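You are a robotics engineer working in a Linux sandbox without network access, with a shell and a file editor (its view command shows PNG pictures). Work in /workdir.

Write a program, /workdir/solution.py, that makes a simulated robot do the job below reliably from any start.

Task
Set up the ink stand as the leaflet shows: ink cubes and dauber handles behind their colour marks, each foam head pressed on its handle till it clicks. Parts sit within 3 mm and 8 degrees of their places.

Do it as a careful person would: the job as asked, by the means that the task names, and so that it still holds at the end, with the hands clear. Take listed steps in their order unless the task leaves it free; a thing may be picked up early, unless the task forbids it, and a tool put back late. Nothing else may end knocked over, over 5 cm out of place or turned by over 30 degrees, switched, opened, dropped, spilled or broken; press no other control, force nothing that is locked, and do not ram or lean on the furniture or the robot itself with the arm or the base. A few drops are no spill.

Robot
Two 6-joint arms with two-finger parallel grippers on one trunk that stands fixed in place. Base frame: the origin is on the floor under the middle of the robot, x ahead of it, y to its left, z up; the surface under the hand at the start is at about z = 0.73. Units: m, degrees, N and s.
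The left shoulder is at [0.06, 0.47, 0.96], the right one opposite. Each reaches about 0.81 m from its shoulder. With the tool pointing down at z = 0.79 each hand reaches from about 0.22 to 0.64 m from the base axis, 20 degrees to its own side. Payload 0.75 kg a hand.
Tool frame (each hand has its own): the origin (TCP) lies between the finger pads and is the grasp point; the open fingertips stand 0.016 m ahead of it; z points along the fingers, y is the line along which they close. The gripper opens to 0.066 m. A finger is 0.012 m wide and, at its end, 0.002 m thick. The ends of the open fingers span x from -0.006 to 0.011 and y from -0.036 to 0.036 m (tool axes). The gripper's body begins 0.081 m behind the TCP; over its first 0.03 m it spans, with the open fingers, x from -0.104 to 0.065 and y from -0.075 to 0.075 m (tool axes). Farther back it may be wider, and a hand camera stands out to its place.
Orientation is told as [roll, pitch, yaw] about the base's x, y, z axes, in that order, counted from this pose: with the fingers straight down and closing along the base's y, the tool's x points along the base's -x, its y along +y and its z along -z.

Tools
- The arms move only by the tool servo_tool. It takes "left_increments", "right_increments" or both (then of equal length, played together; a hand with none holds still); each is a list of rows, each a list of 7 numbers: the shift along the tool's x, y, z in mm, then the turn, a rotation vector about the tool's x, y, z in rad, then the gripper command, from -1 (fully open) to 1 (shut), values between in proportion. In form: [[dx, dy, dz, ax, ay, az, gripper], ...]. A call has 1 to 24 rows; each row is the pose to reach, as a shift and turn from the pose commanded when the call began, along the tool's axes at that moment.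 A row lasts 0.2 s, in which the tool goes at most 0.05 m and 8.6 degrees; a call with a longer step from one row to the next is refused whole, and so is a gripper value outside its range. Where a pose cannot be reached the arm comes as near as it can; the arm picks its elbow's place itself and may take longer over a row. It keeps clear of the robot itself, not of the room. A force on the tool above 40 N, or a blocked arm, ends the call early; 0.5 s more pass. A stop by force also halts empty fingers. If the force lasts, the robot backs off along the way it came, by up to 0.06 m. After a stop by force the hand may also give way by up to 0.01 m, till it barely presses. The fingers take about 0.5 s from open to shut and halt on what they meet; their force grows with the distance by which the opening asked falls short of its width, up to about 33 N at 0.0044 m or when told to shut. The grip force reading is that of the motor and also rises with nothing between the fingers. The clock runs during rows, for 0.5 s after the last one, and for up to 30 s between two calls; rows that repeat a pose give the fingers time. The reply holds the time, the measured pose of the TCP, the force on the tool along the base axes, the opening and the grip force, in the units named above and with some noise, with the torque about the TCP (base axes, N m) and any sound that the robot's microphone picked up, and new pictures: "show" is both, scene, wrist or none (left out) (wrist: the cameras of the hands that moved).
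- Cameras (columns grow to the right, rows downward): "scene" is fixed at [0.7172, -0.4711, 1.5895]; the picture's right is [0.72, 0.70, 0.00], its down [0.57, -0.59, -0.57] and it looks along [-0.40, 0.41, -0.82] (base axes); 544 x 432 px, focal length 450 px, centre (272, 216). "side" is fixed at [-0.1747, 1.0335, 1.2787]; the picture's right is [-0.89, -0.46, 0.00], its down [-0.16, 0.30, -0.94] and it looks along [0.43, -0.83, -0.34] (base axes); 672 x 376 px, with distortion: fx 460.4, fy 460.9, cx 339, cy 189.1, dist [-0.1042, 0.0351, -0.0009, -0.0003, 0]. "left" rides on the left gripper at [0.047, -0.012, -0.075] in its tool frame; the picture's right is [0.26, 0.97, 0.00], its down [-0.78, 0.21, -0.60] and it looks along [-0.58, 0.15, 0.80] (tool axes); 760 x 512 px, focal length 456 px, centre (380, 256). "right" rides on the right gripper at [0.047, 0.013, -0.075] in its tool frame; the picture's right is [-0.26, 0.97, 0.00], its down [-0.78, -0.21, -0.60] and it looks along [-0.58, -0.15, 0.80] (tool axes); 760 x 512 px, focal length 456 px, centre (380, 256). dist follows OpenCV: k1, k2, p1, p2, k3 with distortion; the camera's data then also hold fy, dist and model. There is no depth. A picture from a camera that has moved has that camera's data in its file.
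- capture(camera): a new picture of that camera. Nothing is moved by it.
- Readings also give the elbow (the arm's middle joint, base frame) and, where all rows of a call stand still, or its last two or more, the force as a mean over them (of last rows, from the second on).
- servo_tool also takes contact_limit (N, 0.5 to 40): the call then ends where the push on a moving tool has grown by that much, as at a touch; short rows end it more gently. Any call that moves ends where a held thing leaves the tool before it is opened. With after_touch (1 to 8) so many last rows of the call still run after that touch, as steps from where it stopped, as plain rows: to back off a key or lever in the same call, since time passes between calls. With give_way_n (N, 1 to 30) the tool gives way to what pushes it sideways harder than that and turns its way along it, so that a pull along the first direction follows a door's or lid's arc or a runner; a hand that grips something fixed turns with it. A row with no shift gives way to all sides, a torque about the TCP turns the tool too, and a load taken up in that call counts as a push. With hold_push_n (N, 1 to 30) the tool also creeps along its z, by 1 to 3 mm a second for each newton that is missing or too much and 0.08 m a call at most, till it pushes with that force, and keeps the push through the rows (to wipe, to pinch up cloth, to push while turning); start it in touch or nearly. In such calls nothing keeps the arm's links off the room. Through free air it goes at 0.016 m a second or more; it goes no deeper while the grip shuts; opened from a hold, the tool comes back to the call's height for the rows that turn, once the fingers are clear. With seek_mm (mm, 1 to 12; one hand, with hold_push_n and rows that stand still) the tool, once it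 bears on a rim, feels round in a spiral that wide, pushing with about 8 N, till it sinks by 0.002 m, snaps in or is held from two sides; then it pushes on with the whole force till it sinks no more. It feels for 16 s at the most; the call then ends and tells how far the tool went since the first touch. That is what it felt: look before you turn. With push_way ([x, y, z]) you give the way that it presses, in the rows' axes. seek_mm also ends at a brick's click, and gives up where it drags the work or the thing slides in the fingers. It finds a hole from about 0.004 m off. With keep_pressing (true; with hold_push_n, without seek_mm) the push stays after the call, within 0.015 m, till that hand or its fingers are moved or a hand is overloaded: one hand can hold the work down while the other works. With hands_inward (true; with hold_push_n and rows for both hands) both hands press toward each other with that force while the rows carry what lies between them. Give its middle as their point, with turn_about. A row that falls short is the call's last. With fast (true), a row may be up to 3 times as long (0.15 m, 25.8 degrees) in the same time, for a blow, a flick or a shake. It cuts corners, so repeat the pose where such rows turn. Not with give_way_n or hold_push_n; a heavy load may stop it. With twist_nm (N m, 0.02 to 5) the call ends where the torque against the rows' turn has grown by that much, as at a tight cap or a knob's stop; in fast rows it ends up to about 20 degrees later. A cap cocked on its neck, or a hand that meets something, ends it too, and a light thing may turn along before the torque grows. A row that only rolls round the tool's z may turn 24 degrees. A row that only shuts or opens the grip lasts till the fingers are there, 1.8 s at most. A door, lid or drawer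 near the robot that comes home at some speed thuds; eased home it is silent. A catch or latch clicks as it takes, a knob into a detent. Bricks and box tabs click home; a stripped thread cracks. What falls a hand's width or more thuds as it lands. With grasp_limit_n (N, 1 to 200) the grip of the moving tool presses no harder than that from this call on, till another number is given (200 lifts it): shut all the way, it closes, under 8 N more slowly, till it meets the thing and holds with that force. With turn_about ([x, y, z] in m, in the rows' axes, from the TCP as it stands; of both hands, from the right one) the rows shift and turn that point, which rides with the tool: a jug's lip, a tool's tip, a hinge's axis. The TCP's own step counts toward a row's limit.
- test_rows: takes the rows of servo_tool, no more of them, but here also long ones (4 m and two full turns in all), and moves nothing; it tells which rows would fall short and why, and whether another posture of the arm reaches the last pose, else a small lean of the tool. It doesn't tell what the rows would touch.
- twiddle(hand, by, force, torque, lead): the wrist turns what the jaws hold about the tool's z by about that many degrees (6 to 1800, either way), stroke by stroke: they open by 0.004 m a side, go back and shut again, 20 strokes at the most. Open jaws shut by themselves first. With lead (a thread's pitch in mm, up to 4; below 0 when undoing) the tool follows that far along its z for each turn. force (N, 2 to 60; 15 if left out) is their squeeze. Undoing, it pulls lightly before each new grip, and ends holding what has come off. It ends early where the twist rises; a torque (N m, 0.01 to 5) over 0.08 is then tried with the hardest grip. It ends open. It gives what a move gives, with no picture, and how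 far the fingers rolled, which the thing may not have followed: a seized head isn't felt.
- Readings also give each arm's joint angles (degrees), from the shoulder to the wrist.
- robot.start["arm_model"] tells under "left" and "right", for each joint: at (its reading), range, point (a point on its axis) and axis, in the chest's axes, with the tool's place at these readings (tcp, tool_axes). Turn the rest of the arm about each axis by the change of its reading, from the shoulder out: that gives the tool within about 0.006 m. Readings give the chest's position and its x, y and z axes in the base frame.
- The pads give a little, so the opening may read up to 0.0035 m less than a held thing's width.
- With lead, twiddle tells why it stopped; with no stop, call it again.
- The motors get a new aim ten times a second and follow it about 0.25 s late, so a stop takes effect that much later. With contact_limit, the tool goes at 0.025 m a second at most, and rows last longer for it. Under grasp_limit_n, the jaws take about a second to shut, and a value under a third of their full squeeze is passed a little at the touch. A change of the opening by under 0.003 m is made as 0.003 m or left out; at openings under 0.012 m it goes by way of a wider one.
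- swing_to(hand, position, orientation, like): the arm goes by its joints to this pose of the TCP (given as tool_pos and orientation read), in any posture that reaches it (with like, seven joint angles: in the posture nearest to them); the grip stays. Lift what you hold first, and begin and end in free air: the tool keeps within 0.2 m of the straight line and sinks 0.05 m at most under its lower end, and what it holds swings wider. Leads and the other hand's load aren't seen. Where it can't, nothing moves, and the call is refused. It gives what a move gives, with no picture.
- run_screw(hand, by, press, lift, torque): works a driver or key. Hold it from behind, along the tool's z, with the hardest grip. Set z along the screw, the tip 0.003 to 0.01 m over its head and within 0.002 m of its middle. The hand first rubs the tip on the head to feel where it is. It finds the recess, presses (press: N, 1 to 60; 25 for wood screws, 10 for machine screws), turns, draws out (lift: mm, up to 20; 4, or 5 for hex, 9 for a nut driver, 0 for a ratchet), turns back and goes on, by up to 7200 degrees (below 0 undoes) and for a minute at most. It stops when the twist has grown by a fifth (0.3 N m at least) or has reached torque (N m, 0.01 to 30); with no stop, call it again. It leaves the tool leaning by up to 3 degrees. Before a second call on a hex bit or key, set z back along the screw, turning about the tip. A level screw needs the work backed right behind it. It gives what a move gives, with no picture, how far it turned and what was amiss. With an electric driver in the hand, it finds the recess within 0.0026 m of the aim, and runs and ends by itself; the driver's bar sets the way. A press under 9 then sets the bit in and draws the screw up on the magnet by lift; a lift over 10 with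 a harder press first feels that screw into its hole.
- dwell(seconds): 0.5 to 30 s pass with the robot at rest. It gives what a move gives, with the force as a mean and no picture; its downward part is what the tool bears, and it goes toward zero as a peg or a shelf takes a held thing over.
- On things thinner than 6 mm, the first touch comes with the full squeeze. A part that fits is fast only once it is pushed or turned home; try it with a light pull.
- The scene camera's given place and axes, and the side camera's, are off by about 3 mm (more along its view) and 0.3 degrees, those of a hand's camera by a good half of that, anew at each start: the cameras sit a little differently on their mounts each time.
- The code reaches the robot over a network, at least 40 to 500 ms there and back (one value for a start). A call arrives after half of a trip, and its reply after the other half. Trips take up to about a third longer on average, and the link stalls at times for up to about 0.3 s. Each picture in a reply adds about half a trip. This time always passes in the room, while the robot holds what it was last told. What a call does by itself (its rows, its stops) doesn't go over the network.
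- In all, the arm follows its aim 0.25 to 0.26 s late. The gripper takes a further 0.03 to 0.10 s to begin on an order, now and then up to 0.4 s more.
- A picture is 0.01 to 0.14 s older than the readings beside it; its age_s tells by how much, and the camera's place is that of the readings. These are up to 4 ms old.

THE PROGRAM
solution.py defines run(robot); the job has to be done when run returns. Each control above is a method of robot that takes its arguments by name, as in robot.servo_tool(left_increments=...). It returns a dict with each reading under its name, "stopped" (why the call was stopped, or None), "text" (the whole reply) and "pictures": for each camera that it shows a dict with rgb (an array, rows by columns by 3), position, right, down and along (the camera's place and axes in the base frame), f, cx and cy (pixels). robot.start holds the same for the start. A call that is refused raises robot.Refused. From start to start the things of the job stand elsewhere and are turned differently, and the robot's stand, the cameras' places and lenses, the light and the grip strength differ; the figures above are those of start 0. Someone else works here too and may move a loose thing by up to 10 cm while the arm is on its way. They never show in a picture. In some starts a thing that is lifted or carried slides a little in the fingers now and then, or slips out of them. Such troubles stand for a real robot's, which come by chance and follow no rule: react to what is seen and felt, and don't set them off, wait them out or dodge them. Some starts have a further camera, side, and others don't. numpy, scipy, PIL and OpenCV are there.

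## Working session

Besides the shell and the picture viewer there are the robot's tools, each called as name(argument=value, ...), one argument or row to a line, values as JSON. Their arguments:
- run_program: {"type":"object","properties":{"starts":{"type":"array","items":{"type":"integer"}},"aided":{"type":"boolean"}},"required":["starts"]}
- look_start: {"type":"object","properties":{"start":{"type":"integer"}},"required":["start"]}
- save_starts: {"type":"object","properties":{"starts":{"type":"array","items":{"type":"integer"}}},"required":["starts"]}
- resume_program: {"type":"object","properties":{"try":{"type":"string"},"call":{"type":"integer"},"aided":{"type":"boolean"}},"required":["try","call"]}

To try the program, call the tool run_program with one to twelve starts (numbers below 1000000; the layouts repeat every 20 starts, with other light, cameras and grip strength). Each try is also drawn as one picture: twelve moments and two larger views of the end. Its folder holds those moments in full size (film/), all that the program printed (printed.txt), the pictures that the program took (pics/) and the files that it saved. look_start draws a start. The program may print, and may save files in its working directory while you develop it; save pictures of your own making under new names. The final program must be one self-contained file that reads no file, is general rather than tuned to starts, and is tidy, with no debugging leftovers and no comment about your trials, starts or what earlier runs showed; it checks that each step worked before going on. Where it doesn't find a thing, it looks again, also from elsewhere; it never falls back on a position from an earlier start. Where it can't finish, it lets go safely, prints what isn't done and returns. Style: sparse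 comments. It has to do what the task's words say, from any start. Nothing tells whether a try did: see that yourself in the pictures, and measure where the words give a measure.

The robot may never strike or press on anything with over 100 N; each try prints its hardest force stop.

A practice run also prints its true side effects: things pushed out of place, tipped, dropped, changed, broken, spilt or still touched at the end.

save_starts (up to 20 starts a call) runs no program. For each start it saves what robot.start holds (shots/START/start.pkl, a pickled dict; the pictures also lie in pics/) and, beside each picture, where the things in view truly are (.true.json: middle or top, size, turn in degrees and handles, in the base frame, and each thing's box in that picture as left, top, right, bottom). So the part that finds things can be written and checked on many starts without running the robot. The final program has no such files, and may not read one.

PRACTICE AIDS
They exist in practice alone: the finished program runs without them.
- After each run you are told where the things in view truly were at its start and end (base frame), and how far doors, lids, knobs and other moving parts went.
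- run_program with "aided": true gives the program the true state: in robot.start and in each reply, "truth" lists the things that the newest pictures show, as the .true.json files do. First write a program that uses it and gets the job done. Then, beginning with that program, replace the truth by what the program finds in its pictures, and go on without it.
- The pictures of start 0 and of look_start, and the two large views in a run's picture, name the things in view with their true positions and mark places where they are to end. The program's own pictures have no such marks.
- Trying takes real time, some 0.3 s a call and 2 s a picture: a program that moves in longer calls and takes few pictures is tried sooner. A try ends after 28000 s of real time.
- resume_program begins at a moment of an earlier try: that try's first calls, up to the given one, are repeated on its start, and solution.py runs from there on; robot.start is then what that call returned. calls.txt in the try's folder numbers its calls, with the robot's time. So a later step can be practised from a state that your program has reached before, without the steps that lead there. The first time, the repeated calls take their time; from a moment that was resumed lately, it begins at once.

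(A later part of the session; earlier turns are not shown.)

View /workdir/v/scene0.png

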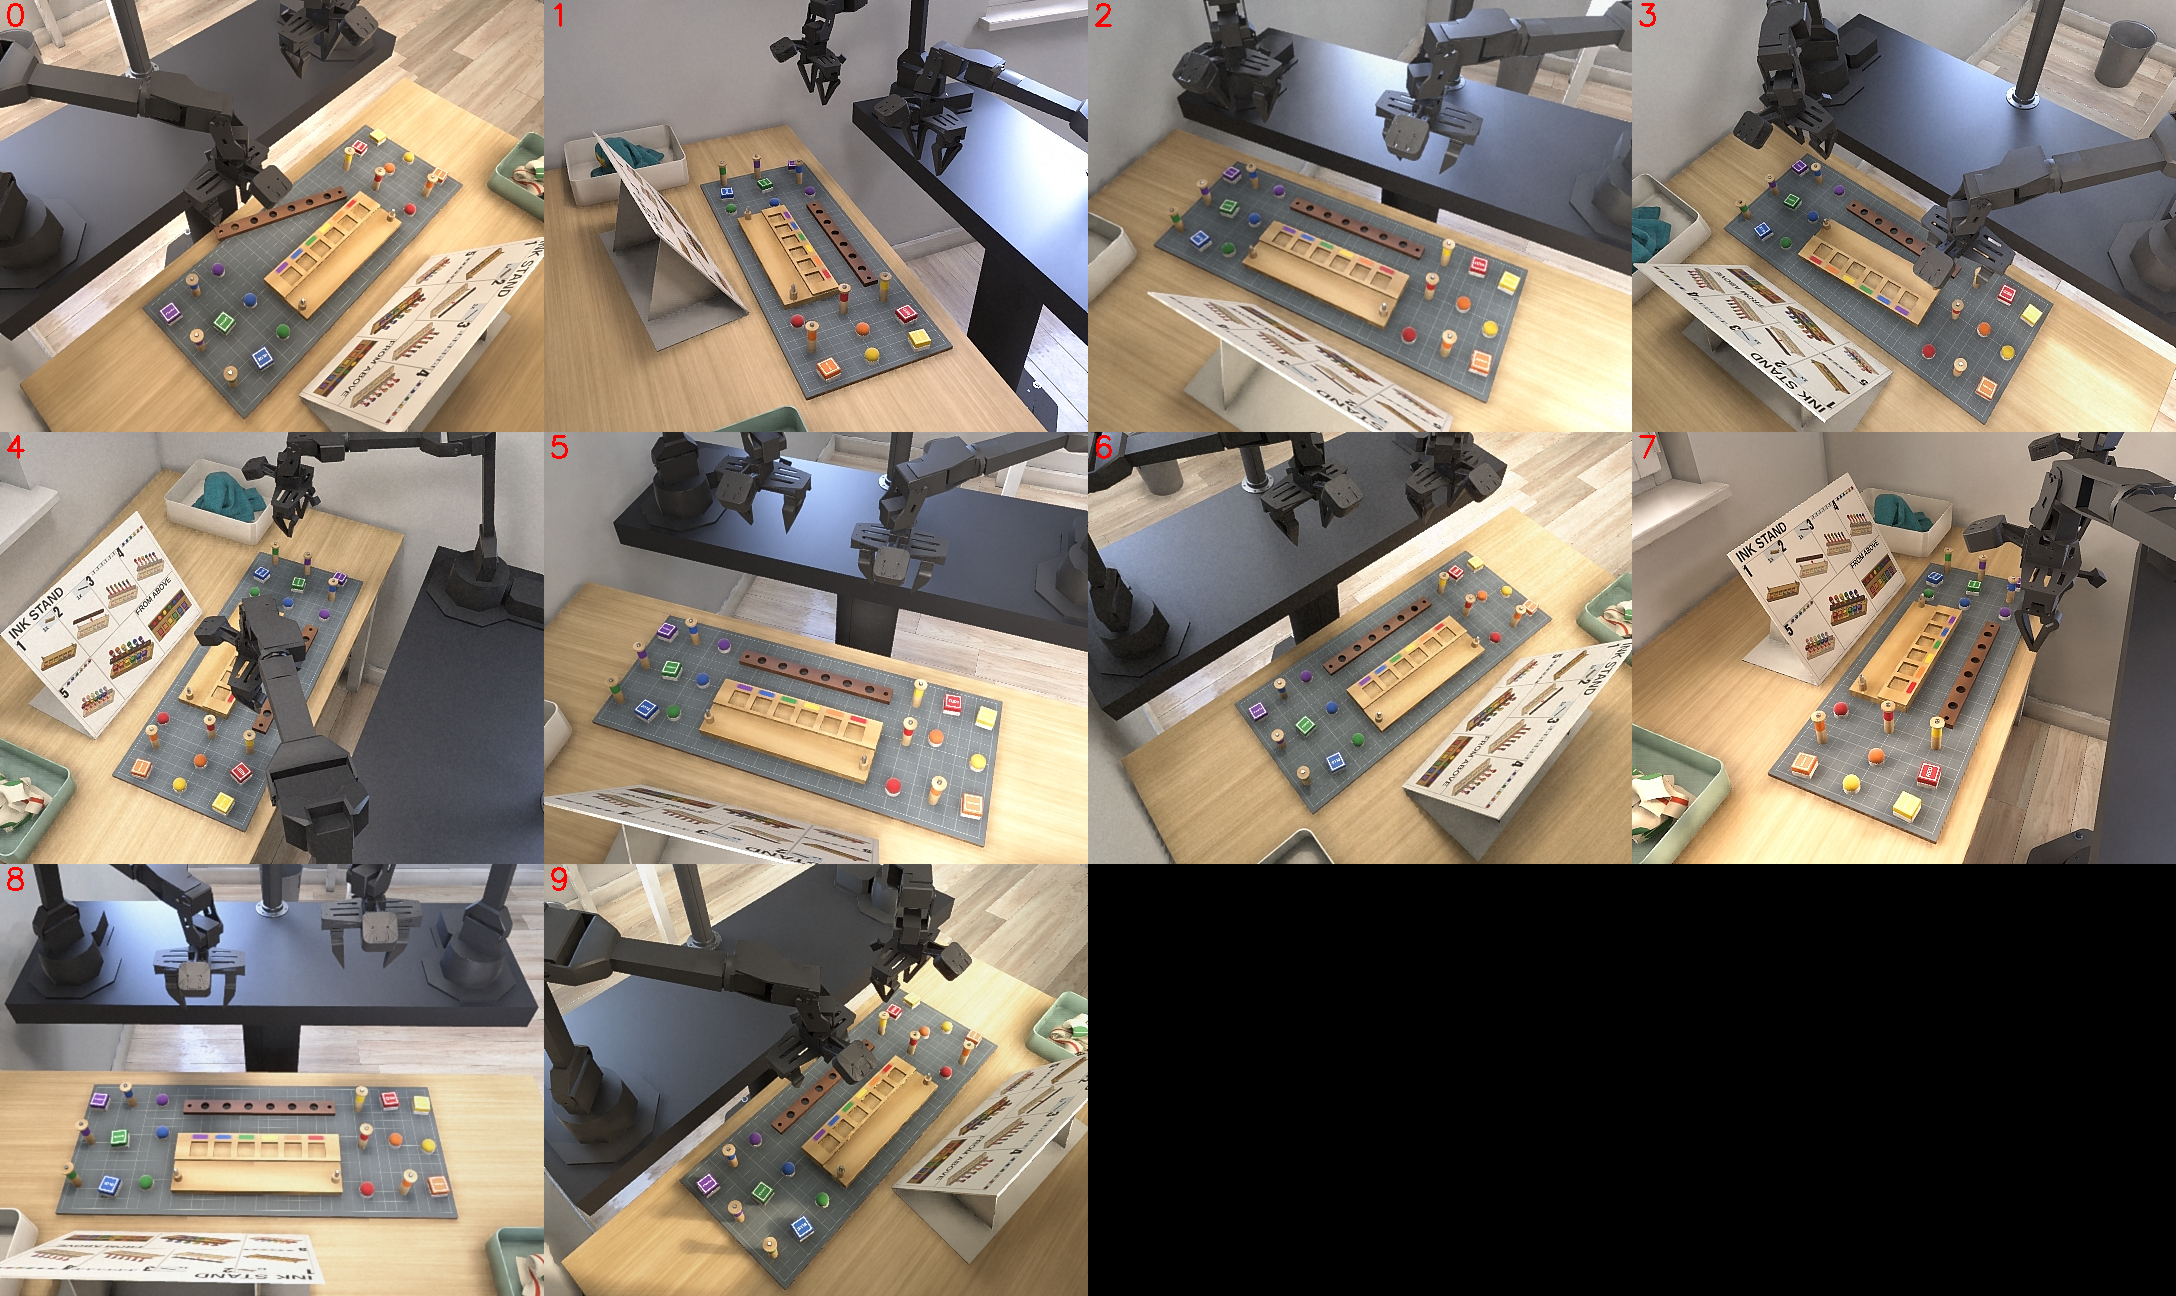

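View /workdir/v/scene1.png

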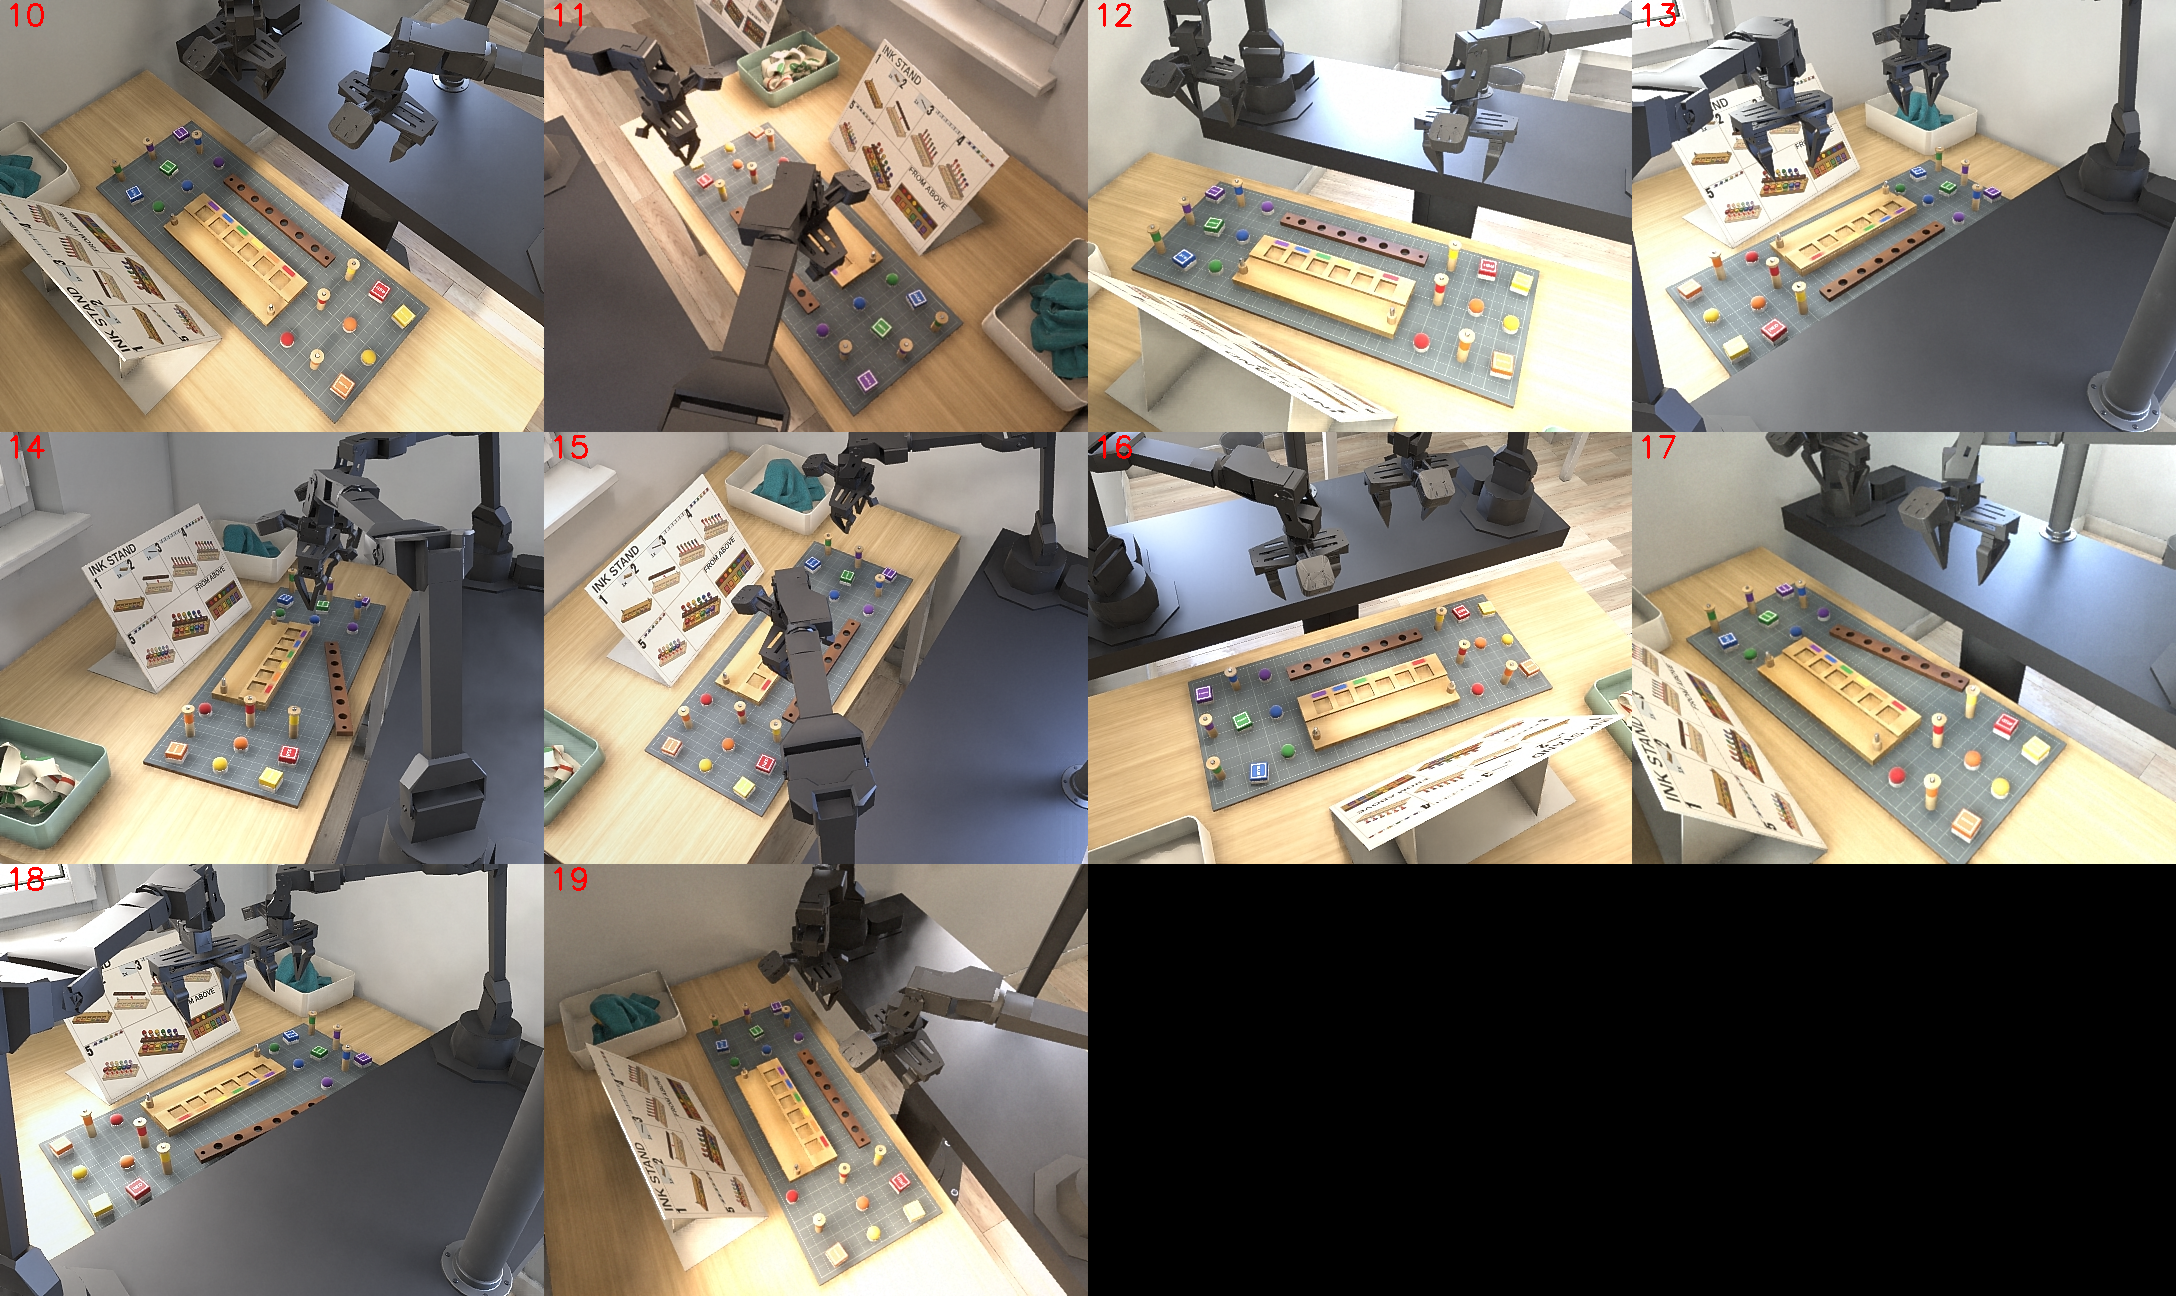

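```bash
cd /workdir; python3 -c "
import json,glob,pickle
for i in range(20):
    seen={}
    for f in glob.glob(f'shots/{i}/pics/*.true.json'):
        for t in json.load(open(f))['things']:
            seen[(t['name'],tuple(t['centre']))]=t
    s=pickle.load(open(f'shots/{i}/start.pkl','rb'))
    print('==',i, 'L',s['left_tool_pos'],s['left_orientation'],'R',s['right_tool_pos'],s['right_orientation'], s['chest position'], s['arm_model']['left']['point'][1], [ (c,p['f'],p['rgb'].shape[:2],'dist' in p) for c,p in s['pictures'].items()])
    for nm in sorted(set(k[0] for k in seen)):
        print('  ',nm,[(t['centre'],t['yaw'])+((t['tilt'],) if t['tilt'] else ()) for k,t in sorted(seen.items()) if k[0]==nm], set(tuple(t['size']) for k,t in seen.items() if k[0]==nm))
"
```

```text
== 0 L [0.2739, 0.0919, 1.0669] [0.8, 0.4, -0.2] R [0.3636, -0.2031, 0.9774] [-0.4, 0.7, 0.2] [-0.0, 0.0, 0.9601] [0.06, 0.47, 0.0] [('scene', 450.5, (432, 544), False), ('right', 456.4, (512, 760), False), ('left', 456.4, (512, 760), False), ('side', 460.4, (376, 672), True)]
   dauber handle [([0.336, -0.292, 0.775], -90.0), ([0.343, 0.189, 0.775], -90.0), ([0.429, -0.359, 0.775], -90.0), ([0.432, 0.188, 0.775], -90.0), ([0.521, -0.362, 0.775], -90.0), ([0.53, 0.256, 0.775], -90.0)] {(0.024, 0.024, 0.072)}
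   dauber rail [([0.324, -0.023, 0.745], -114.0)] {(0.32, 0.032, 0.012)}
   foam head [([0.424, 0.255, 0.751], -90.0), ([0.531, 0.187, 0.751], -90.0)] {(0.027, 0.027, 0.024)}
   ink cube [([0.329, 0.256, 0.75], -83.0), ([0.338, -0.359, 0.75], -95.0), ([0.339, 0.321, 0.75], -95.0), ([0.429, -0.298, 0.75], -82.0), ([0.524, 0.319, 0.75], -83.0), ([0.531, -0.295, 0.75], -103.0)] {(0.032, 0.032, 0.023)}
   ink stand base [([0.48, -0.02, 0.765], -90.0)] {(0.32, 0.12, 0.053)}
== 1 L [0.3481, 0.0506, 1.0294] [0.9, 0.7, -0.3] R [0.4059, -0.3406, 1.0135] [-0.1, 0.7, 0.1] [-0.0001, -0.0001, 0.96] [0.06, 0.47, 0.0] [('scene', 593.5, (432, 544), False), ('right', 456.4, (512, 760), False), ('left', 456.4, (512, 760), False), ('side', 460.4, (376, 672), True)]
   dauber handle [([0.436, -0.392, 0.775], -90.0), ([0.443, 0.089, 0.775], -90.0), ([0.529, -0.459, 0.775], -90.0), ([0.532, 0.088, 0.775], -90.0), ([0.621, -0.462, 0.775], -90.0), ([0.63, 0.156, 0.775], -90.0)] {(0.024, 0.024, 0.072)}
   dauber rail [([0.445, -0.12, 0.745], -90.0)] {(0.32, 0.032, 0.012)}
   foam head [([0.524, 0.155, 0.751], -90.0), ([0.631, 0.087, 0.751], -90.0)] {(0.027, 0.027, 0.024)}
   ink cube [([0.424, -0.459, 0.75], -19.0), ([0.429, 0.156, 0.75], -83.0), ([0.439, 0.221, 0.75], -95.0), ([0.529, -0.398, 0.75], -82.0), ([0.624, 0.219, 0.75], -83.0), ([0.631, -0.395, 0.75], -103.0)] {(0.032, 0.032, 0.023)}
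   ink stand base [([0.58, -0.12, 0.765], -90.0)] {(0.32, 0.12, 0.053)}
== 2 L [0.3337, 0.1154, 1.0329] [0.8, 0.6, -0.2] R [0.3645, -0.2032, 1.0505] [-0.6, 0.7, 0.2] [-0.0001, -0.0001, 0.96] [0.06, 0.47, 0.0] [('scene', 454.7, (432, 544), False), ('right', 456.4, (512, 760), False), ('left', 456.4, (512, 760), False), ('side', 460.4, (376, 672), True)]
   dauber handle [([0.281, -0.3, 0.775], -90.0), ([0.288, 0.18, 0.775], -90.0), ([0.374, -0.367, 0.775], -90.0), ([0.378, 0.18, 0.775], -90.0), ([0.467, -0.37, 0.775], -90.0), ([0.475, 0.248, 0.775], -90.0)] {(0.024, 0.024, 0.072)}
   dauber rail [([0.29, -0.028, 0.745], -90.0)] {(0.32, 0.032, 0.012)}
   foam head [([0.369, 0.247, 0.751], -90.0), ([0.476, 0.179, 0.751], -90.0)] {(0.027, 0.027, 0.024)}
   ink cube [([0.274, 0.248, 0.75], -83.0), ([0.283, -0.367, 0.75], -95.0), ([0.284, 0.313, 0.75], -95.0), ([0.374, -0.306, 0.75], -82.0), ([0.47, 0.311, 0.75], -83.0), ([0.477, -0.303, 0.75], -103.0)] {(0.032, 0.032, 0.023)}
   ink stand base [([0.425, -0.028, 0.765], -90.0)] {(0.32, 0.12, 0.053)}
== 3 L [0.381, 0.1694, 0.9771] [0.5, 0.6, -0.2] R [0.3692, -0.1947, 1.0264] [-0.6, 0.6, 0.3] [0.0002, -0.0001, 0.96] [0.06, 0.47, 0.0] [('scene', 433.2, (432, 544), False), ('right', 456.4, (512, 760), False), ('left', 456.4, (512, 760), False), ('side', 447.0, (376, 672), True)]
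   dauber handle [([0.285, -0.306, 0.775], -89.0), ([0.287, 0.175, 0.775], -89.0), ([0.377, 0.176, 0.775], -89.0), ([0.379, -0.372, 0.775], -89.0), ([0.472, -0.373, 0.775], -89.0), ([0.473, 0.245, 0.775], -89.0)] {(0.024, 0.024, 0.072)}
   dauber rail [([0.292, -0.033, 0.745], -89.0)] {(0.32, 0.032, 0.012)}
   foam head [([0.367, 0.243, 0.751], -89.0), ([0.475, 0.175, 0.751], -89.0)] {(0.027, 0.027, 0.024)}
   ink cube [([0.272, 0.242, 0.75], -83.0), ([0.282, 0.308, 0.75], -95.0), ([0.288, -0.372, 0.75], -95.0), ([0.379, -0.31, 0.75], -81.0), ([0.467, 0.308, 0.75], -83.0), ([0.481, -0.306, 0.75], -102.0)] {(0.032, 0.032, 0.023)}
   ink stand base [([0.404, -0.037, 0.765], 96.0)] {(0.32, 0.12, 0.053)}
== 4 L [0.341, 0.0889, 0.9973] [0.8, 0.6, -0.3] R [0.4742, -0.3528, 0.9957] [-0.3, 0.8, 0.1] [-0.0001, 0.0, 0.96] [0.06, 0.47, 0.0] [('scene', 593.5, (432, 544), False), ('right', 456.4, (512, 760), False), ('left', 456.4, (512, 760), False), ('side', 460.4, (376, 672), True)]
   dauber handle [([0.383, -0.401, 0.775], -89.0), ([0.383, 0.08, 0.775], -89.0), ([0.473, 0.08, 0.775], -89.0), ([0.477, -0.467, 0.775], -89.0), ([0.569, 0.15, 0.775], -89.0), ([0.57, -0.468, 0.775], -89.0)] {(0.024, 0.024, 0.072)}
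   dauber rail [([0.389, -0.129, 0.745], -89.0)] {(0.32, 0.032, 0.012)}
   foam head [([0.464, 0.148, 0.751], -89.0), ([0.587, 0.09, 0.751], -61.0)] {(0.027, 0.027, 0.024)}
   ink cube [([0.375, 0.139, 0.75], -23.0), ([0.378, 0.212, 0.75], -95.0), ([0.386, -0.468, 0.75], -94.0), ([0.476, -0.405, 0.75], -81.0), ([0.563, 0.213, 0.75], -83.0), ([0.579, -0.401, 0.75], -102.0)] {(0.032, 0.032, 0.023)}
   ink stand base [([0.524, -0.127, 0.765], -89.0)] {(0.32, 0.12, 0.053)}
== 5 L [0.337, 0.1024, 0.9825] [0.7, 0.6, -0.1] R [0.3311, -0.122, 1.052] [-0.7, 0.6, 0.4] [-0.0001, -0.0, 0.9601] [0.06, 0.47, 0.0] [('scene', 522.9, (432, 544), False), ('right', 456.4, (512, 760), False), ('left', 456.4, (512, 760), False), ('side', 460.4, (376, 672), True)]
   dauber handle [([0.387, -0.291, 0.775], -90.0), ([0.394, 0.19, 0.775], -90.0), ([0.48, -0.357, 0.775], -90.0), ([0.484, 0.19, 0.775], -90.0), ([0.572, -0.36, 0.775], -90.0), ([0.581, 0.257, 0.775], -90.0)] {(0.024, 0.024, 0.072)}
   dauber rail [([0.396, -0.018, 0.745], -90.0)] {(0.32, 0.032, 0.012)}
   foam head [([0.463, 0.241, 0.751], -168.0), ([0.583, 0.188, 0.751], -90.0)] {(0.027, 0.027, 0.024)}
   ink cube [([0.38, 0.257, 0.75], -83.0), ([0.389, -0.357, 0.75], -95.0), ([0.391, 0.323, 0.75], -96.0), ([0.48, -0.296, 0.75], -82.0), ([0.576, 0.321, 0.75], -83.0), ([0.583, -0.294, 0.75], -103.0)] {(0.032, 0.032, 0.023)}
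   ink stand base [([0.531, -0.018, 0.765], -90.0)] {(0.32, 0.12, 0.053)}
== 6 L [0.3328, 0.1182, 1.0452] [0.8, 0.5, -0.2] R [0.2587, -0.1278, 1.084] [-0.7, 0.4, 0.2] [-0.0001, 0.0001, 0.9601] [0.06, 0.47, 0.0] [('scene', 434.1, (432, 544), False), ('right', 456.4, (512, 760), False), ('left', 456.4, (512, 760), False), ('side', 460.4, (376, 672), True)]
   dauber handle [([0.336, -0.292, 0.775], -90.0), ([0.343, 0.189, 0.775], -90.0), ([0.429, -0.359, 0.775], -90.0), ([0.432, 0.188, 0.775], -90.0), ([0.521, -0.362, 0.775], -90.0), ([0.53, 0.256, 0.775], -90.0)] {(0.024, 0.024, 0.072)}
   dauber rail [([0.345, -0.02, 0.745], -90.0)] {(0.32, 0.032, 0.012)}
   foam head [([0.424, 0.255, 0.751], -90.0), ([0.531, 0.187, 0.751], -90.0)] {(0.027, 0.027, 0.024)}
   ink cube [([0.329, 0.256, 0.75], -83.0), ([0.338, -0.359, 0.75], -95.0), ([0.339, 0.321, 0.75], -95.0), ([0.429, -0.298, 0.75], -82.0), ([0.524, 0.319, 0.75], -83.0), ([0.531, -0.295, 0.75], -103.0)] {(0.032, 0.032, 0.023)}
   ink stand base [([0.48, -0.02, 0.765], -90.0)] {(0.32, 0.12, 0.053)}
== 7 L [0.3187, 0.1525, 1.0161] [0.8, 0.6, -0.1] R [0.3153, -0.1591, 1.028] [-0.7, 0.5, 0.2] [0.0, -0.0001, 0.9602] [0.06, 0.47, 0.0] [('scene', 482.9, (432, 544), False), ('right', 456.4, (512, 760), False), ('left', 456.4, (512, 760), False), ('side', 460.4, (376, 672), True)]
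   dauber handle [([0.436, -0.292, 0.775], -90.0), ([0.443, 0.189, 0.775], -90.0), ([0.529, -0.359, 0.775], -90.0), ([0.532, 0.188, 0.775], -90.0), ([0.621, -0.362, 0.775], -90.0), ([0.63, 0.256, 0.775], -90.0)] {(0.024, 0.024, 0.072)}
   dauber rail [([0.445, -0.02, 0.745], -90.0)] {(0.32, 0.032, 0.012)}
   foam head [([0.524, 0.255, 0.751], -90.0), ([0.631, 0.187, 0.751], -90.0)] {(0.027, 0.027, 0.024)}
   ink cube [([0.429, 0.256, 0.75], -83.0), ([0.438, -0.359, 0.75], -95.0), ([0.439, 0.321, 0.75], -95.0), ([0.529, -0.298, 0.75], -82.0), ([0.624, 0.319, 0.75], -83.0), ([0.631, -0.295, 0.75], -103.0)] {(0.032, 0.032, 0.023)}
   ink stand base [([0.58, -0.02, 0.765], -90.0)] {(0.32, 0.12, 0.053)}
== 8 L [0.3151, 0.1601, 1.073] [0.6, 0.5, -0.2] R [0.33, -0.122, 0.9866] [-0.5, 0.6, 0.3] [0.0001, 0.0, 0.9599] [0.06, 0.47, 0.0] [('scene', 477.9, (432, 544), False), ('right', 456.4, (512, 760), False), ('left', 456.4, (512, 760), False), ('side', 460.4, (376, 672), True)]
   dauber handle [([0.386, -0.292, 0.775], -90.0), ([0.393, 0.189, 0.775], -90.0), ([0.479, -0.359, 0.775], -90.0), ([0.482, 0.188, 0.775], -90.0), ([0.571, -0.362, 0.775], -90.0), ([0.579, 0.256, 0.775], -90.0)] {(0.024, 0.024, 0.072)}
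   dauber rail [([0.395, -0.02, 0.745], -90.0)] {(0.32, 0.032, 0.012)}
   foam head [([0.474, 0.255, 0.751], -90.0), ([0.581, 0.187, 0.751], -90.0)] {(0.027, 0.027, 0.024)}
   ink cube [([0.379, 0.256, 0.75], -83.0), ([0.388, -0.359, 0.75], -95.0), ([0.389, 0.321, 0.75], -95.0), ([0.479, -0.298, 0.75], -82.0), ([0.574, 0.319, 0.75], -83.0), ([0.581, -0.295, 0.75], -103.0)] {(0.032, 0.032, 0.023)}
   ink stand base [([0.53, -0.02, 0.765], -90.0)] {(0.32, 0.12, 0.053)}
== 9 L [0.3485, 0.0506, 0.9892] [0.8, 0.5, -0.3] R [0.3668, -0.1993, 0.9844] [-0.6, 0.6, 0.2] [-0.0001, 0.0001, 0.9599] [0.06, 0.47, 0.0] [('scene', 446.6, (432, 544), False), ('right', 456.4, (512, 760), False), ('left', 456.4, (512, 760), False), ('side', 460.4, (376, 672), True)]
   dauber handle [([0.28, -0.348, 0.775], -90.0), ([0.287, 0.132, 0.775], -90.0), ([0.373, -0.415, 0.775], -90.0), ([0.377, 0.132, 0.775], -90.0), ([0.465, -0.418, 0.775], -90.0), ([0.485, 0.188, 0.775], 50.0)] {(0.024, 0.024, 0.072)}
   dauber rail [([0.289, -0.076, 0.745], -90.0)] {(0.32, 0.032, 0.012)}
   foam head [([0.369, 0.199, 0.751], -90.0), ([0.476, 0.13, 0.751], -90.0)] {(0.027, 0.027, 0.024)}
   ink cube [([0.274, 0.2, 0.75], -83.0), ([0.282, -0.415, 0.75], -95.0), ([0.284, 0.265, 0.75], -96.0), ([0.373, -0.354, 0.75], -82.0), ([0.469, 0.263, 0.75], -83.0), ([0.476, -0.352, 0.75], -103.0)] {(0.032, 0.032, 0.023)}
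   ink stand base [([0.424, -0.076, 0.765], -90.0)] {(0.32, 0.12, 0.053)}
== 10 L [0.2773, 0.0809, 1.0579] [0.8, 0.5, -0.2] R [0.3118, -0.1661, 1.0506] [-0.7, 0.5, 0.3] [0.0001, 0.0, 0.96] [0.06, 0.47, 0.0] [('scene', 461.0, (432, 544), False), ('right', 456.4, (512, 760), False), ('left', 456.4, (512, 760), False), ('side', 453.4, (376, 672), True)]
   dauber handle [([0.336, -0.342, 0.775], -90.0), ([0.343, 0.139, 0.775], -90.0), ([0.429, -0.409, 0.775], -90.0), ([0.432, 0.138, 0.775], -90.0), ([0.521, -0.412, 0.775], -90.0), ([0.529, 0.206, 0.775], -90.0)] {(0.024, 0.024, 0.072)}
   dauber rail [([0.345, -0.07, 0.745], -90.0)] {(0.32, 0.032, 0.012)}
   foam head [([0.424, 0.205, 0.751], -90.0), ([0.531, 0.137, 0.751], -90.0)] {(0.027, 0.027, 0.024)}
   ink cube [([0.329, 0.206, 0.75], -83.0), ([0.338, -0.409, 0.75], -95.0), ([0.339, 0.271, 0.75], -95.0), ([0.429, -0.348, 0.75], -82.0), ([0.524, 0.269, 0.75], -83.0), ([0.531, -0.345, 0.75], -103.0)] {(0.032, 0.032, 0.023)}
   ink stand base [([0.48, -0.07, 0.765], -90.0)] {(0.32, 0.12, 0.053)}
== 11 L [0.3226, 0.1439, 1.0141] [0.7, 0.5, -0.2] R [0.3731, -0.1869, 1.0086] [-0.6, 0.6, 0.2] [-0.0, -0.0001, 0.9601] [0.06, 0.47, 0.0] [('scene', 443.4, (432, 544), False), ('right', 456.4, (512, 760), False), ('left', 456.4, (512, 760), False), ('side', 408.6, (376, 672), True)]
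   dauber handle [([0.386, -0.292, 0.775], -90.0), ([0.393, 0.189, 0.775], -90.0), ([0.479, -0.359, 0.775], -90.0), ([0.482, 0.188, 0.775], -90.0), ([0.571, -0.362, 0.775], -90.0), ([0.58, 0.256, 0.775], -90.0)] {(0.024, 0.024, 0.072)}
   dauber rail [([0.395, -0.02, 0.745], -90.0)] {(0.32, 0.032, 0.012)}
   foam head [([0.474, 0.255, 0.751], -90.0), ([0.573, 0.189, 0.751], -33.0)] {(0.027, 0.027, 0.024)}
   ink cube [([0.379, 0.256, 0.75], -83.0), ([0.388, -0.359, 0.75], -95.0), ([0.389, 0.321, 0.75], -95.0), ([0.479, -0.298, 0.75], -82.0), ([0.574, 0.319, 0.75], -83.0), ([0.581, -0.295, 0.75], -103.0)] {(0.032, 0.032, 0.023)}
   ink stand base [([0.53, -0.02, 0.765], -90.0)] {(0.32, 0.12, 0.053)}
== 12 L [0.3439, 0.0757, 0.9783] [0.7, 0.5, -0.3] R [0.3964, -0.3584, 1.0058] [-0.3, 0.6, 0.2] [-0.0, 0.0, 0.96] [0.06, 0.47, 0.0] [('scene', 490.5, (432, 544), False), ('right', 456.4, (512, 760), False), ('left', 456.4, (512, 760), False), ('side', 460.4, (376, 672), True)]
   dauber handle [([0.336, -0.392, 0.775], -90.0), ([0.343, 0.089, 0.775], -90.0), ([0.429, -0.459, 0.775], -90.0), ([0.432, 0.088, 0.775], -90.0), ([0.521, -0.462, 0.775], -90.0), ([0.53, 0.156, 0.775], -90.0)] {(0.024, 0.024, 0.072)}
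   dauber rail [([0.345, -0.12, 0.745], -90.0)] {(0.32, 0.032, 0.012)}
   foam head [([0.424, 0.155, 0.751], -90.0), ([0.531, 0.087, 0.751], -90.0)] {(0.027, 0.027, 0.024)}
   ink cube [([0.329, 0.156, 0.75], -83.0), ([0.338, -0.459, 0.75], -95.0), ([0.339, 0.221, 0.75], -95.0), ([0.429, -0.398, 0.75], -82.0), ([0.524, 0.219, 0.75], -83.0), ([0.531, -0.395, 0.75], -103.0)] {(0.032, 0.032, 0.023)}
   ink stand base [([0.48, -0.12, 0.765], -90.0)] {(0.32, 0.12, 0.053)}
== 13 L [0.3241, 0.1407, 1.023] [0.7, 0.6, -0.1] R [0.3721, -0.1885, 1.0162] [-0.5, 0.7, 0.3] [0.0002, -0.0, 0.9602] [0.06, 0.47, 0.0] [('scene', 476.1, (432, 544), False), ('right', 456.4, (512, 760), False), ('left', 456.4, (512, 760), False), ('side', 444.8, (376, 672), True)]
   dauber handle [([0.287, -0.302, 0.775], -90.0), ([0.291, 0.178, 0.775], -90.0), ([0.381, -0.369, 0.775], -90.0), ([0.381, 0.178, 0.775], -90.0), ([0.473, -0.371, 0.775], -90.0), ([0.477, 0.247, 0.775], -90.0)] {(0.024, 0.024, 0.072)}
   dauber rail [([0.295, -0.03, 0.745], -90.0)] {(0.32, 0.032, 0.012)}
   foam head [([0.356, 0.232, 0.751], -177.0), ([0.479, 0.178, 0.751], -90.0)] {(0.027, 0.027, 0.024)}
   ink cube [([0.277, 0.245, 0.75], -83.0), ([0.286, 0.311, 0.75], -95.0), ([0.29, -0.369, 0.75], -95.0), ([0.38, -0.307, 0.75], -82.0), ([0.472, 0.31, 0.75], -83.0), ([0.483, -0.304, 0.75], -102.0)] {(0.032, 0.032, 0.023)}
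   ink stand base [([0.43, -0.029, 0.765], -90.0)] {(0.32, 0.12, 0.053)}
== 14 L [0.3342, 0.1138, 1.0135] [0.7, 0.5, -0.2] R [0.3325, -0.1181, 1.0063] [-0.8, 0.5, 0.1] [0.0001, -0.0, 0.9599] [0.06, 0.47, 0.0] [('scene', 593.5, (432, 544), False), ('right', 456.4, (512, 760), False), ('left', 456.4, (512, 760), False), ('side', 429.0, (376, 672), True)]
   dauber handle [([0.336, -0.292, 0.775], -90.0), ([0.343, 0.189, 0.775], -90.0), ([0.429, -0.359, 0.775], -90.0), ([0.432, 0.188, 0.775], -90.0), ([0.53, 0.256, 0.775], -90.0), ([0.539, -0.372, 0.775], 152.0)] {(0.024, 0.024, 0.072)}
   dauber rail [([0.307, 0.002, 0.745], 111.0)] {(0.32, 0.032, 0.012)}
   foam head [([0.424, 0.255, 0.751], -90.0), ([0.531, 0.187, 0.751], -90.0)] {(0.027, 0.027, 0.024)}
   ink cube [([0.329, 0.256, 0.75], -83.0), ([0.338, -0.359, 0.75], -95.0), ([0.339, 0.321, 0.75], -95.0), ([0.429, -0.298, 0.75], -82.0), ([0.524, 0.319, 0.75], -83.0), ([0.531, -0.295, 0.75], -103.0)] {(0.032, 0.032, 0.023)}
   ink stand base [([0.48, -0.02, 0.765], -90.0)] {(0.32, 0.12, 0.053)}
== 15 L [0.3204, 0.1488, 1.0427] [0.6, 0.5, -0.2] R [0.4482, -0.2756, 0.9939] [-0.3, 0.8, 0.2] [0.0, -0.0, 0.9601] [0.06, 0.47, 0.0] [('scene', 593.5, (432, 544), False), ('right', 456.4, (512, 760), False), ('left', 456.4, (512, 760), False), ('side', 428.3, (376, 672), True)]
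   dauber handle [([0.377, 0.171, 0.775], -89.0), ([0.381, -0.31, 0.775], -89.0), ([0.467, 0.172, 0.775], -89.0), ([0.475, -0.375, 0.775], -89.0), ([0.562, 0.242, 0.775], -89.0), ([0.568, -0.376, 0.775], -89.0)] {(0.024, 0.024, 0.072)}
   dauber rail [([0.384, -0.038, 0.745], -89.0)] {(0.32, 0.032, 0.012)}
   foam head [([0.457, 0.239, 0.751], -89.0), ([0.565, 0.173, 0.751], -89.0)] {(0.027, 0.027, 0.024)}
   ink cube [([0.362, 0.238, 0.75], -82.0), ([0.37, 0.303, 0.75], -94.0), ([0.385, -0.377, 0.75], -94.0), ([0.474, -0.314, 0.75], -81.0), ([0.556, 0.305, 0.75], -82.0), ([0.577, -0.309, 0.75], -101.0)] {(0.032, 0.032, 0.023)}
   ink stand base [([0.519, -0.035, 0.765], -89.0)] {(0.32, 0.12, 0.053)}
== 16 L [0.278, 0.0768, 1.081] [0.9, 0.5, -0.2] R [0.326, -0.1349, 1.0225] [-0.7, 0.5, 0.3] [0.0001, -0.0002, 0.96] [0.06, 0.47, 0.0] [('scene', 464.5, (432, 544), False), ('right', 456.4, (512, 760), False), ('left', 456.4, (512, 760), False), ('side', 418.5, (376, 672), True)]
   dauber handle [([0.285, -0.301, 0.775], -90.0), ([0.291, 0.18, 0.775], -90.0), ([0.378, -0.368, 0.775], -90.0), ([0.394, 0.182, 0.775], -177.0), ([0.47, -0.37, 0.775], -90.0), ([0.478, 0.247, 0.775], -90.0)] {(0.024, 0.024, 0.072)}
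   dauber rail [([0.294, -0.029, 0.745], -90.0)] {(0.32, 0.032, 0.012)}
   foam head [([0.372, 0.247, 0.751], -90.0), ([0.479, 0.178, 0.751], -90.0)] {(0.027, 0.027, 0.024)}
   ink cube [([0.277, 0.247, 0.75], -83.0), ([0.287, -0.368, 0.75], -95.0), ([0.287, 0.312, 0.75], -95.0), ([0.378, -0.306, 0.75], -82.0), ([0.473, 0.311, 0.75], -83.0), ([0.494, -0.3, 0.75], -15.0)] {(0.032, 0.032, 0.023)}
   ink stand base [([0.429, -0.029, 0.765], -90.0)] {(0.32, 0.12, 0.053)}
== 17 L [0.3295, 0.1265, 1.0335] [0.7, 0.6, -0.1] R [0.3088, -0.1714, 1.0537] [-0.7, 0.5, 0.2] [0.0001, -0.0, 0.9602] [0.06, 0.47, 0.0] [('scene', 502.2, (432, 544), False), ('right', 456.4, (512, 760), False), ('left', 456.4, (512, 760), False), ('side', 407.3, (376, 672), True)]
   dauber handle [([0.327, 0.166, 0.775], -88.0), ([0.333, -0.314, 0.775], -88.0), ([0.416, 0.168, 0.775], -88.0), ([0.428, -0.379, 0.775], -88.0), ([0.512, 0.239, 0.775], -88.0), ([0.521, -0.379, 0.775], -88.0)] {(0.024, 0.024, 0.072)}
   dauber rail [([0.311, -0.039, 0.745], -78.0)] {(0.32, 0.032, 0.012)}
   foam head [([0.406, 0.235, 0.751], -88.0), ([0.515, 0.17, 0.751], -88.0)] {(0.027, 0.027, 0.024)}
   ink cube [([0.311, 0.233, 0.75], -82.0), ([0.319, 0.299, 0.75], -94.0), ([0.337, -0.381, 0.75], -94.0), ([0.427, -0.317, 0.75], -80.0), ([0.505, 0.302, 0.75], -82.0), ([0.529, -0.312, 0.75], -101.0)] {(0.032, 0.032, 0.023)}
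   ink stand base [([0.47, -0.038, 0.765], -88.0)] {(0.32, 0.12, 0.053)}
== 18 L [0.2751, 0.0892, 1.0581] [0.8, 0.4, -0.2] R [0.376, -0.1787, 0.9944] [-0.5, 0.7, 0.2] [-0.0, -0.0001, 0.9601] [0.06, 0.47, 0.0] [('scene', 472.5, (432, 544), False), ('right', 456.4, (512, 760), False), ('left', 456.4, (512, 760), False), ('side', 425.1, (376, 672), True)]
   dauber handle [([0.293, 0.189, 0.775], -90.0), ([0.3, -0.309, 0.775], 143.0), ([0.379, -0.359, 0.775], -90.0), ([0.382, 0.188, 0.775], -90.0), ([0.471, -0.362, 0.775], -90.0), ([0.48, 0.256, 0.775], -90.0)] {(0.024, 0.024, 0.072)}
   dauber rail [([0.262, -0.031, 0.745], -98.0)] {(0.32, 0.032, 0.012)}
   foam head [([0.355, 0.239, 0.751], 94.0), ([0.479, 0.201, 0.751], 122.0)] {(0.027, 0.027, 0.024)}
   ink cube [([0.279, 0.256, 0.75], -83.0), ([0.288, -0.359, 0.75], -95.0), ([0.289, 0.321, 0.75], -95.0), ([0.379, -0.298, 0.75], -82.0), ([0.474, 0.319, 0.75], -83.0), ([0.481, -0.295, 0.75], -103.0)] {(0.032, 0.032, 0.023)}
   ink stand base [([0.43, -0.02, 0.765], -90.0)] {(0.32, 0.12, 0.053)}
== 19 L [0.3226, 0.1441, 1.0367] [0.7, 0.6, -0.1] R [0.33, -0.1239, 0.9975] [-0.7, 0.5, 0.3] [-0.0001, 0.0001, 0.96] [0.06, 0.47, 0.0] [('scene', 414.3, (432, 544), False), ('right', 456.4, (512, 760), False), ('left', 456.4, (512, 760), False), ('side', 460.4, (376, 672), True)]
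   dauber handle [([0.334, 0.173, 0.775], -89.0), ([0.335, -0.308, 0.775], -89.0), ([0.424, 0.174, 0.775], -89.0), ([0.429, -0.373, 0.775], -89.0), ([0.52, 0.244, 0.775], -89.0), ([0.522, -0.374, 0.775], -89.0)] {(0.024, 0.024, 0.072)}
   dauber rail [([0.34, -0.035, 0.745], -89.0)] {(0.32, 0.032, 0.012)}
   foam head [([0.414, 0.241, 0.751], -89.0), ([0.541, 0.159, 0.751], -10.0)] {(0.027, 0.027, 0.024)}
   ink cube [([0.319, 0.24, 0.75], -82.0), ([0.328, 0.306, 0.75], -95.0), ([0.339, -0.374, 0.75], -94.0), ([0.428, -0.312, 0.75], -81.0), ([0.514, 0.307, 0.75], -82.0), ([0.531, -0.307, 0.75], -102.0)] {(0.032, 0.032, 0.023)}
   ink stand base [([0.475, -0.033, 0.765], -89.0)] {(0.32, 0.12, 0.053)}
```

look_start(
  start=3,
)

```text
clock: 0.0
left_tool_pos: [0.381, 0.1694, 0.9771]
left_orientation: [0.5, 0.6, -0.2]
left_ft_force: [1.1, -0.1, 0.9]
left_torque: [0.0, 0.03, -0.01]
left_width: 0.066
left_grip_force: 0.0
left_joint angles: [43.1, 17.6, 0.0, 82.3, 0.1, 81.0, 42.8]
left_elbow: [0.1668, 0.3691, 1.2282]
right_tool_pos: [0.3692, -0.1947, 1.0264]
right_orientation: [-0.6, 0.6, 0.3]
right_ft_force: [-0.2, -0.1, -0.6]
right_torque: [0.06, -0.07, 0.0]
right_width: 0.066
right_grip_force: 0.1
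right_joint angles: [41.7, 11.3, 0.0, 81.8, 0.0, 87.8, 41.3]
right_elbow: [0.148, -0.3919, 1.2431]
chest position: [0.0002, -0.0001, 0.96]
chest axes: [[1.0, 0.0004, 0.0], [-0.0004, 1.0, 0.0], [0.0, 0.0, 1.0]]
pictures: runs/002_start3/pics/000_scene.png, runs/002_start3/pics/000_right.png, runs/002_start3/pics/000_left.png, runs/002_start3/pics/000_side.png
```

View /workdir/runs/002_start3/pics/000_scene.png

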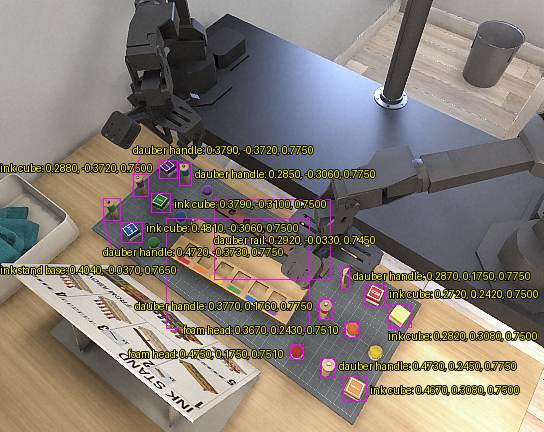

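```bash
cd /workdir; python3 -c "
import pickle, cv2, numpy as np
for cam in ('left','right'):
    ims=[]
    for i in (1,3,4,7,12,14):
        s=pickle.load(open(f'shots/{i}/start.pkl','rb'))
        im=s['pictures'][cam]['rgb'][:,:,::-1].copy()
        cv2.putText(im,str(i),(5,25),0,1,(0,0,255),2)
        ims.append(im)
    cv2.imwrite(f'v/{cam}.png',np.vstack([np.hstack(ims[k:k+2]) for k in range(0,len(ims),2)]))
"
```

```text
(no output)
```

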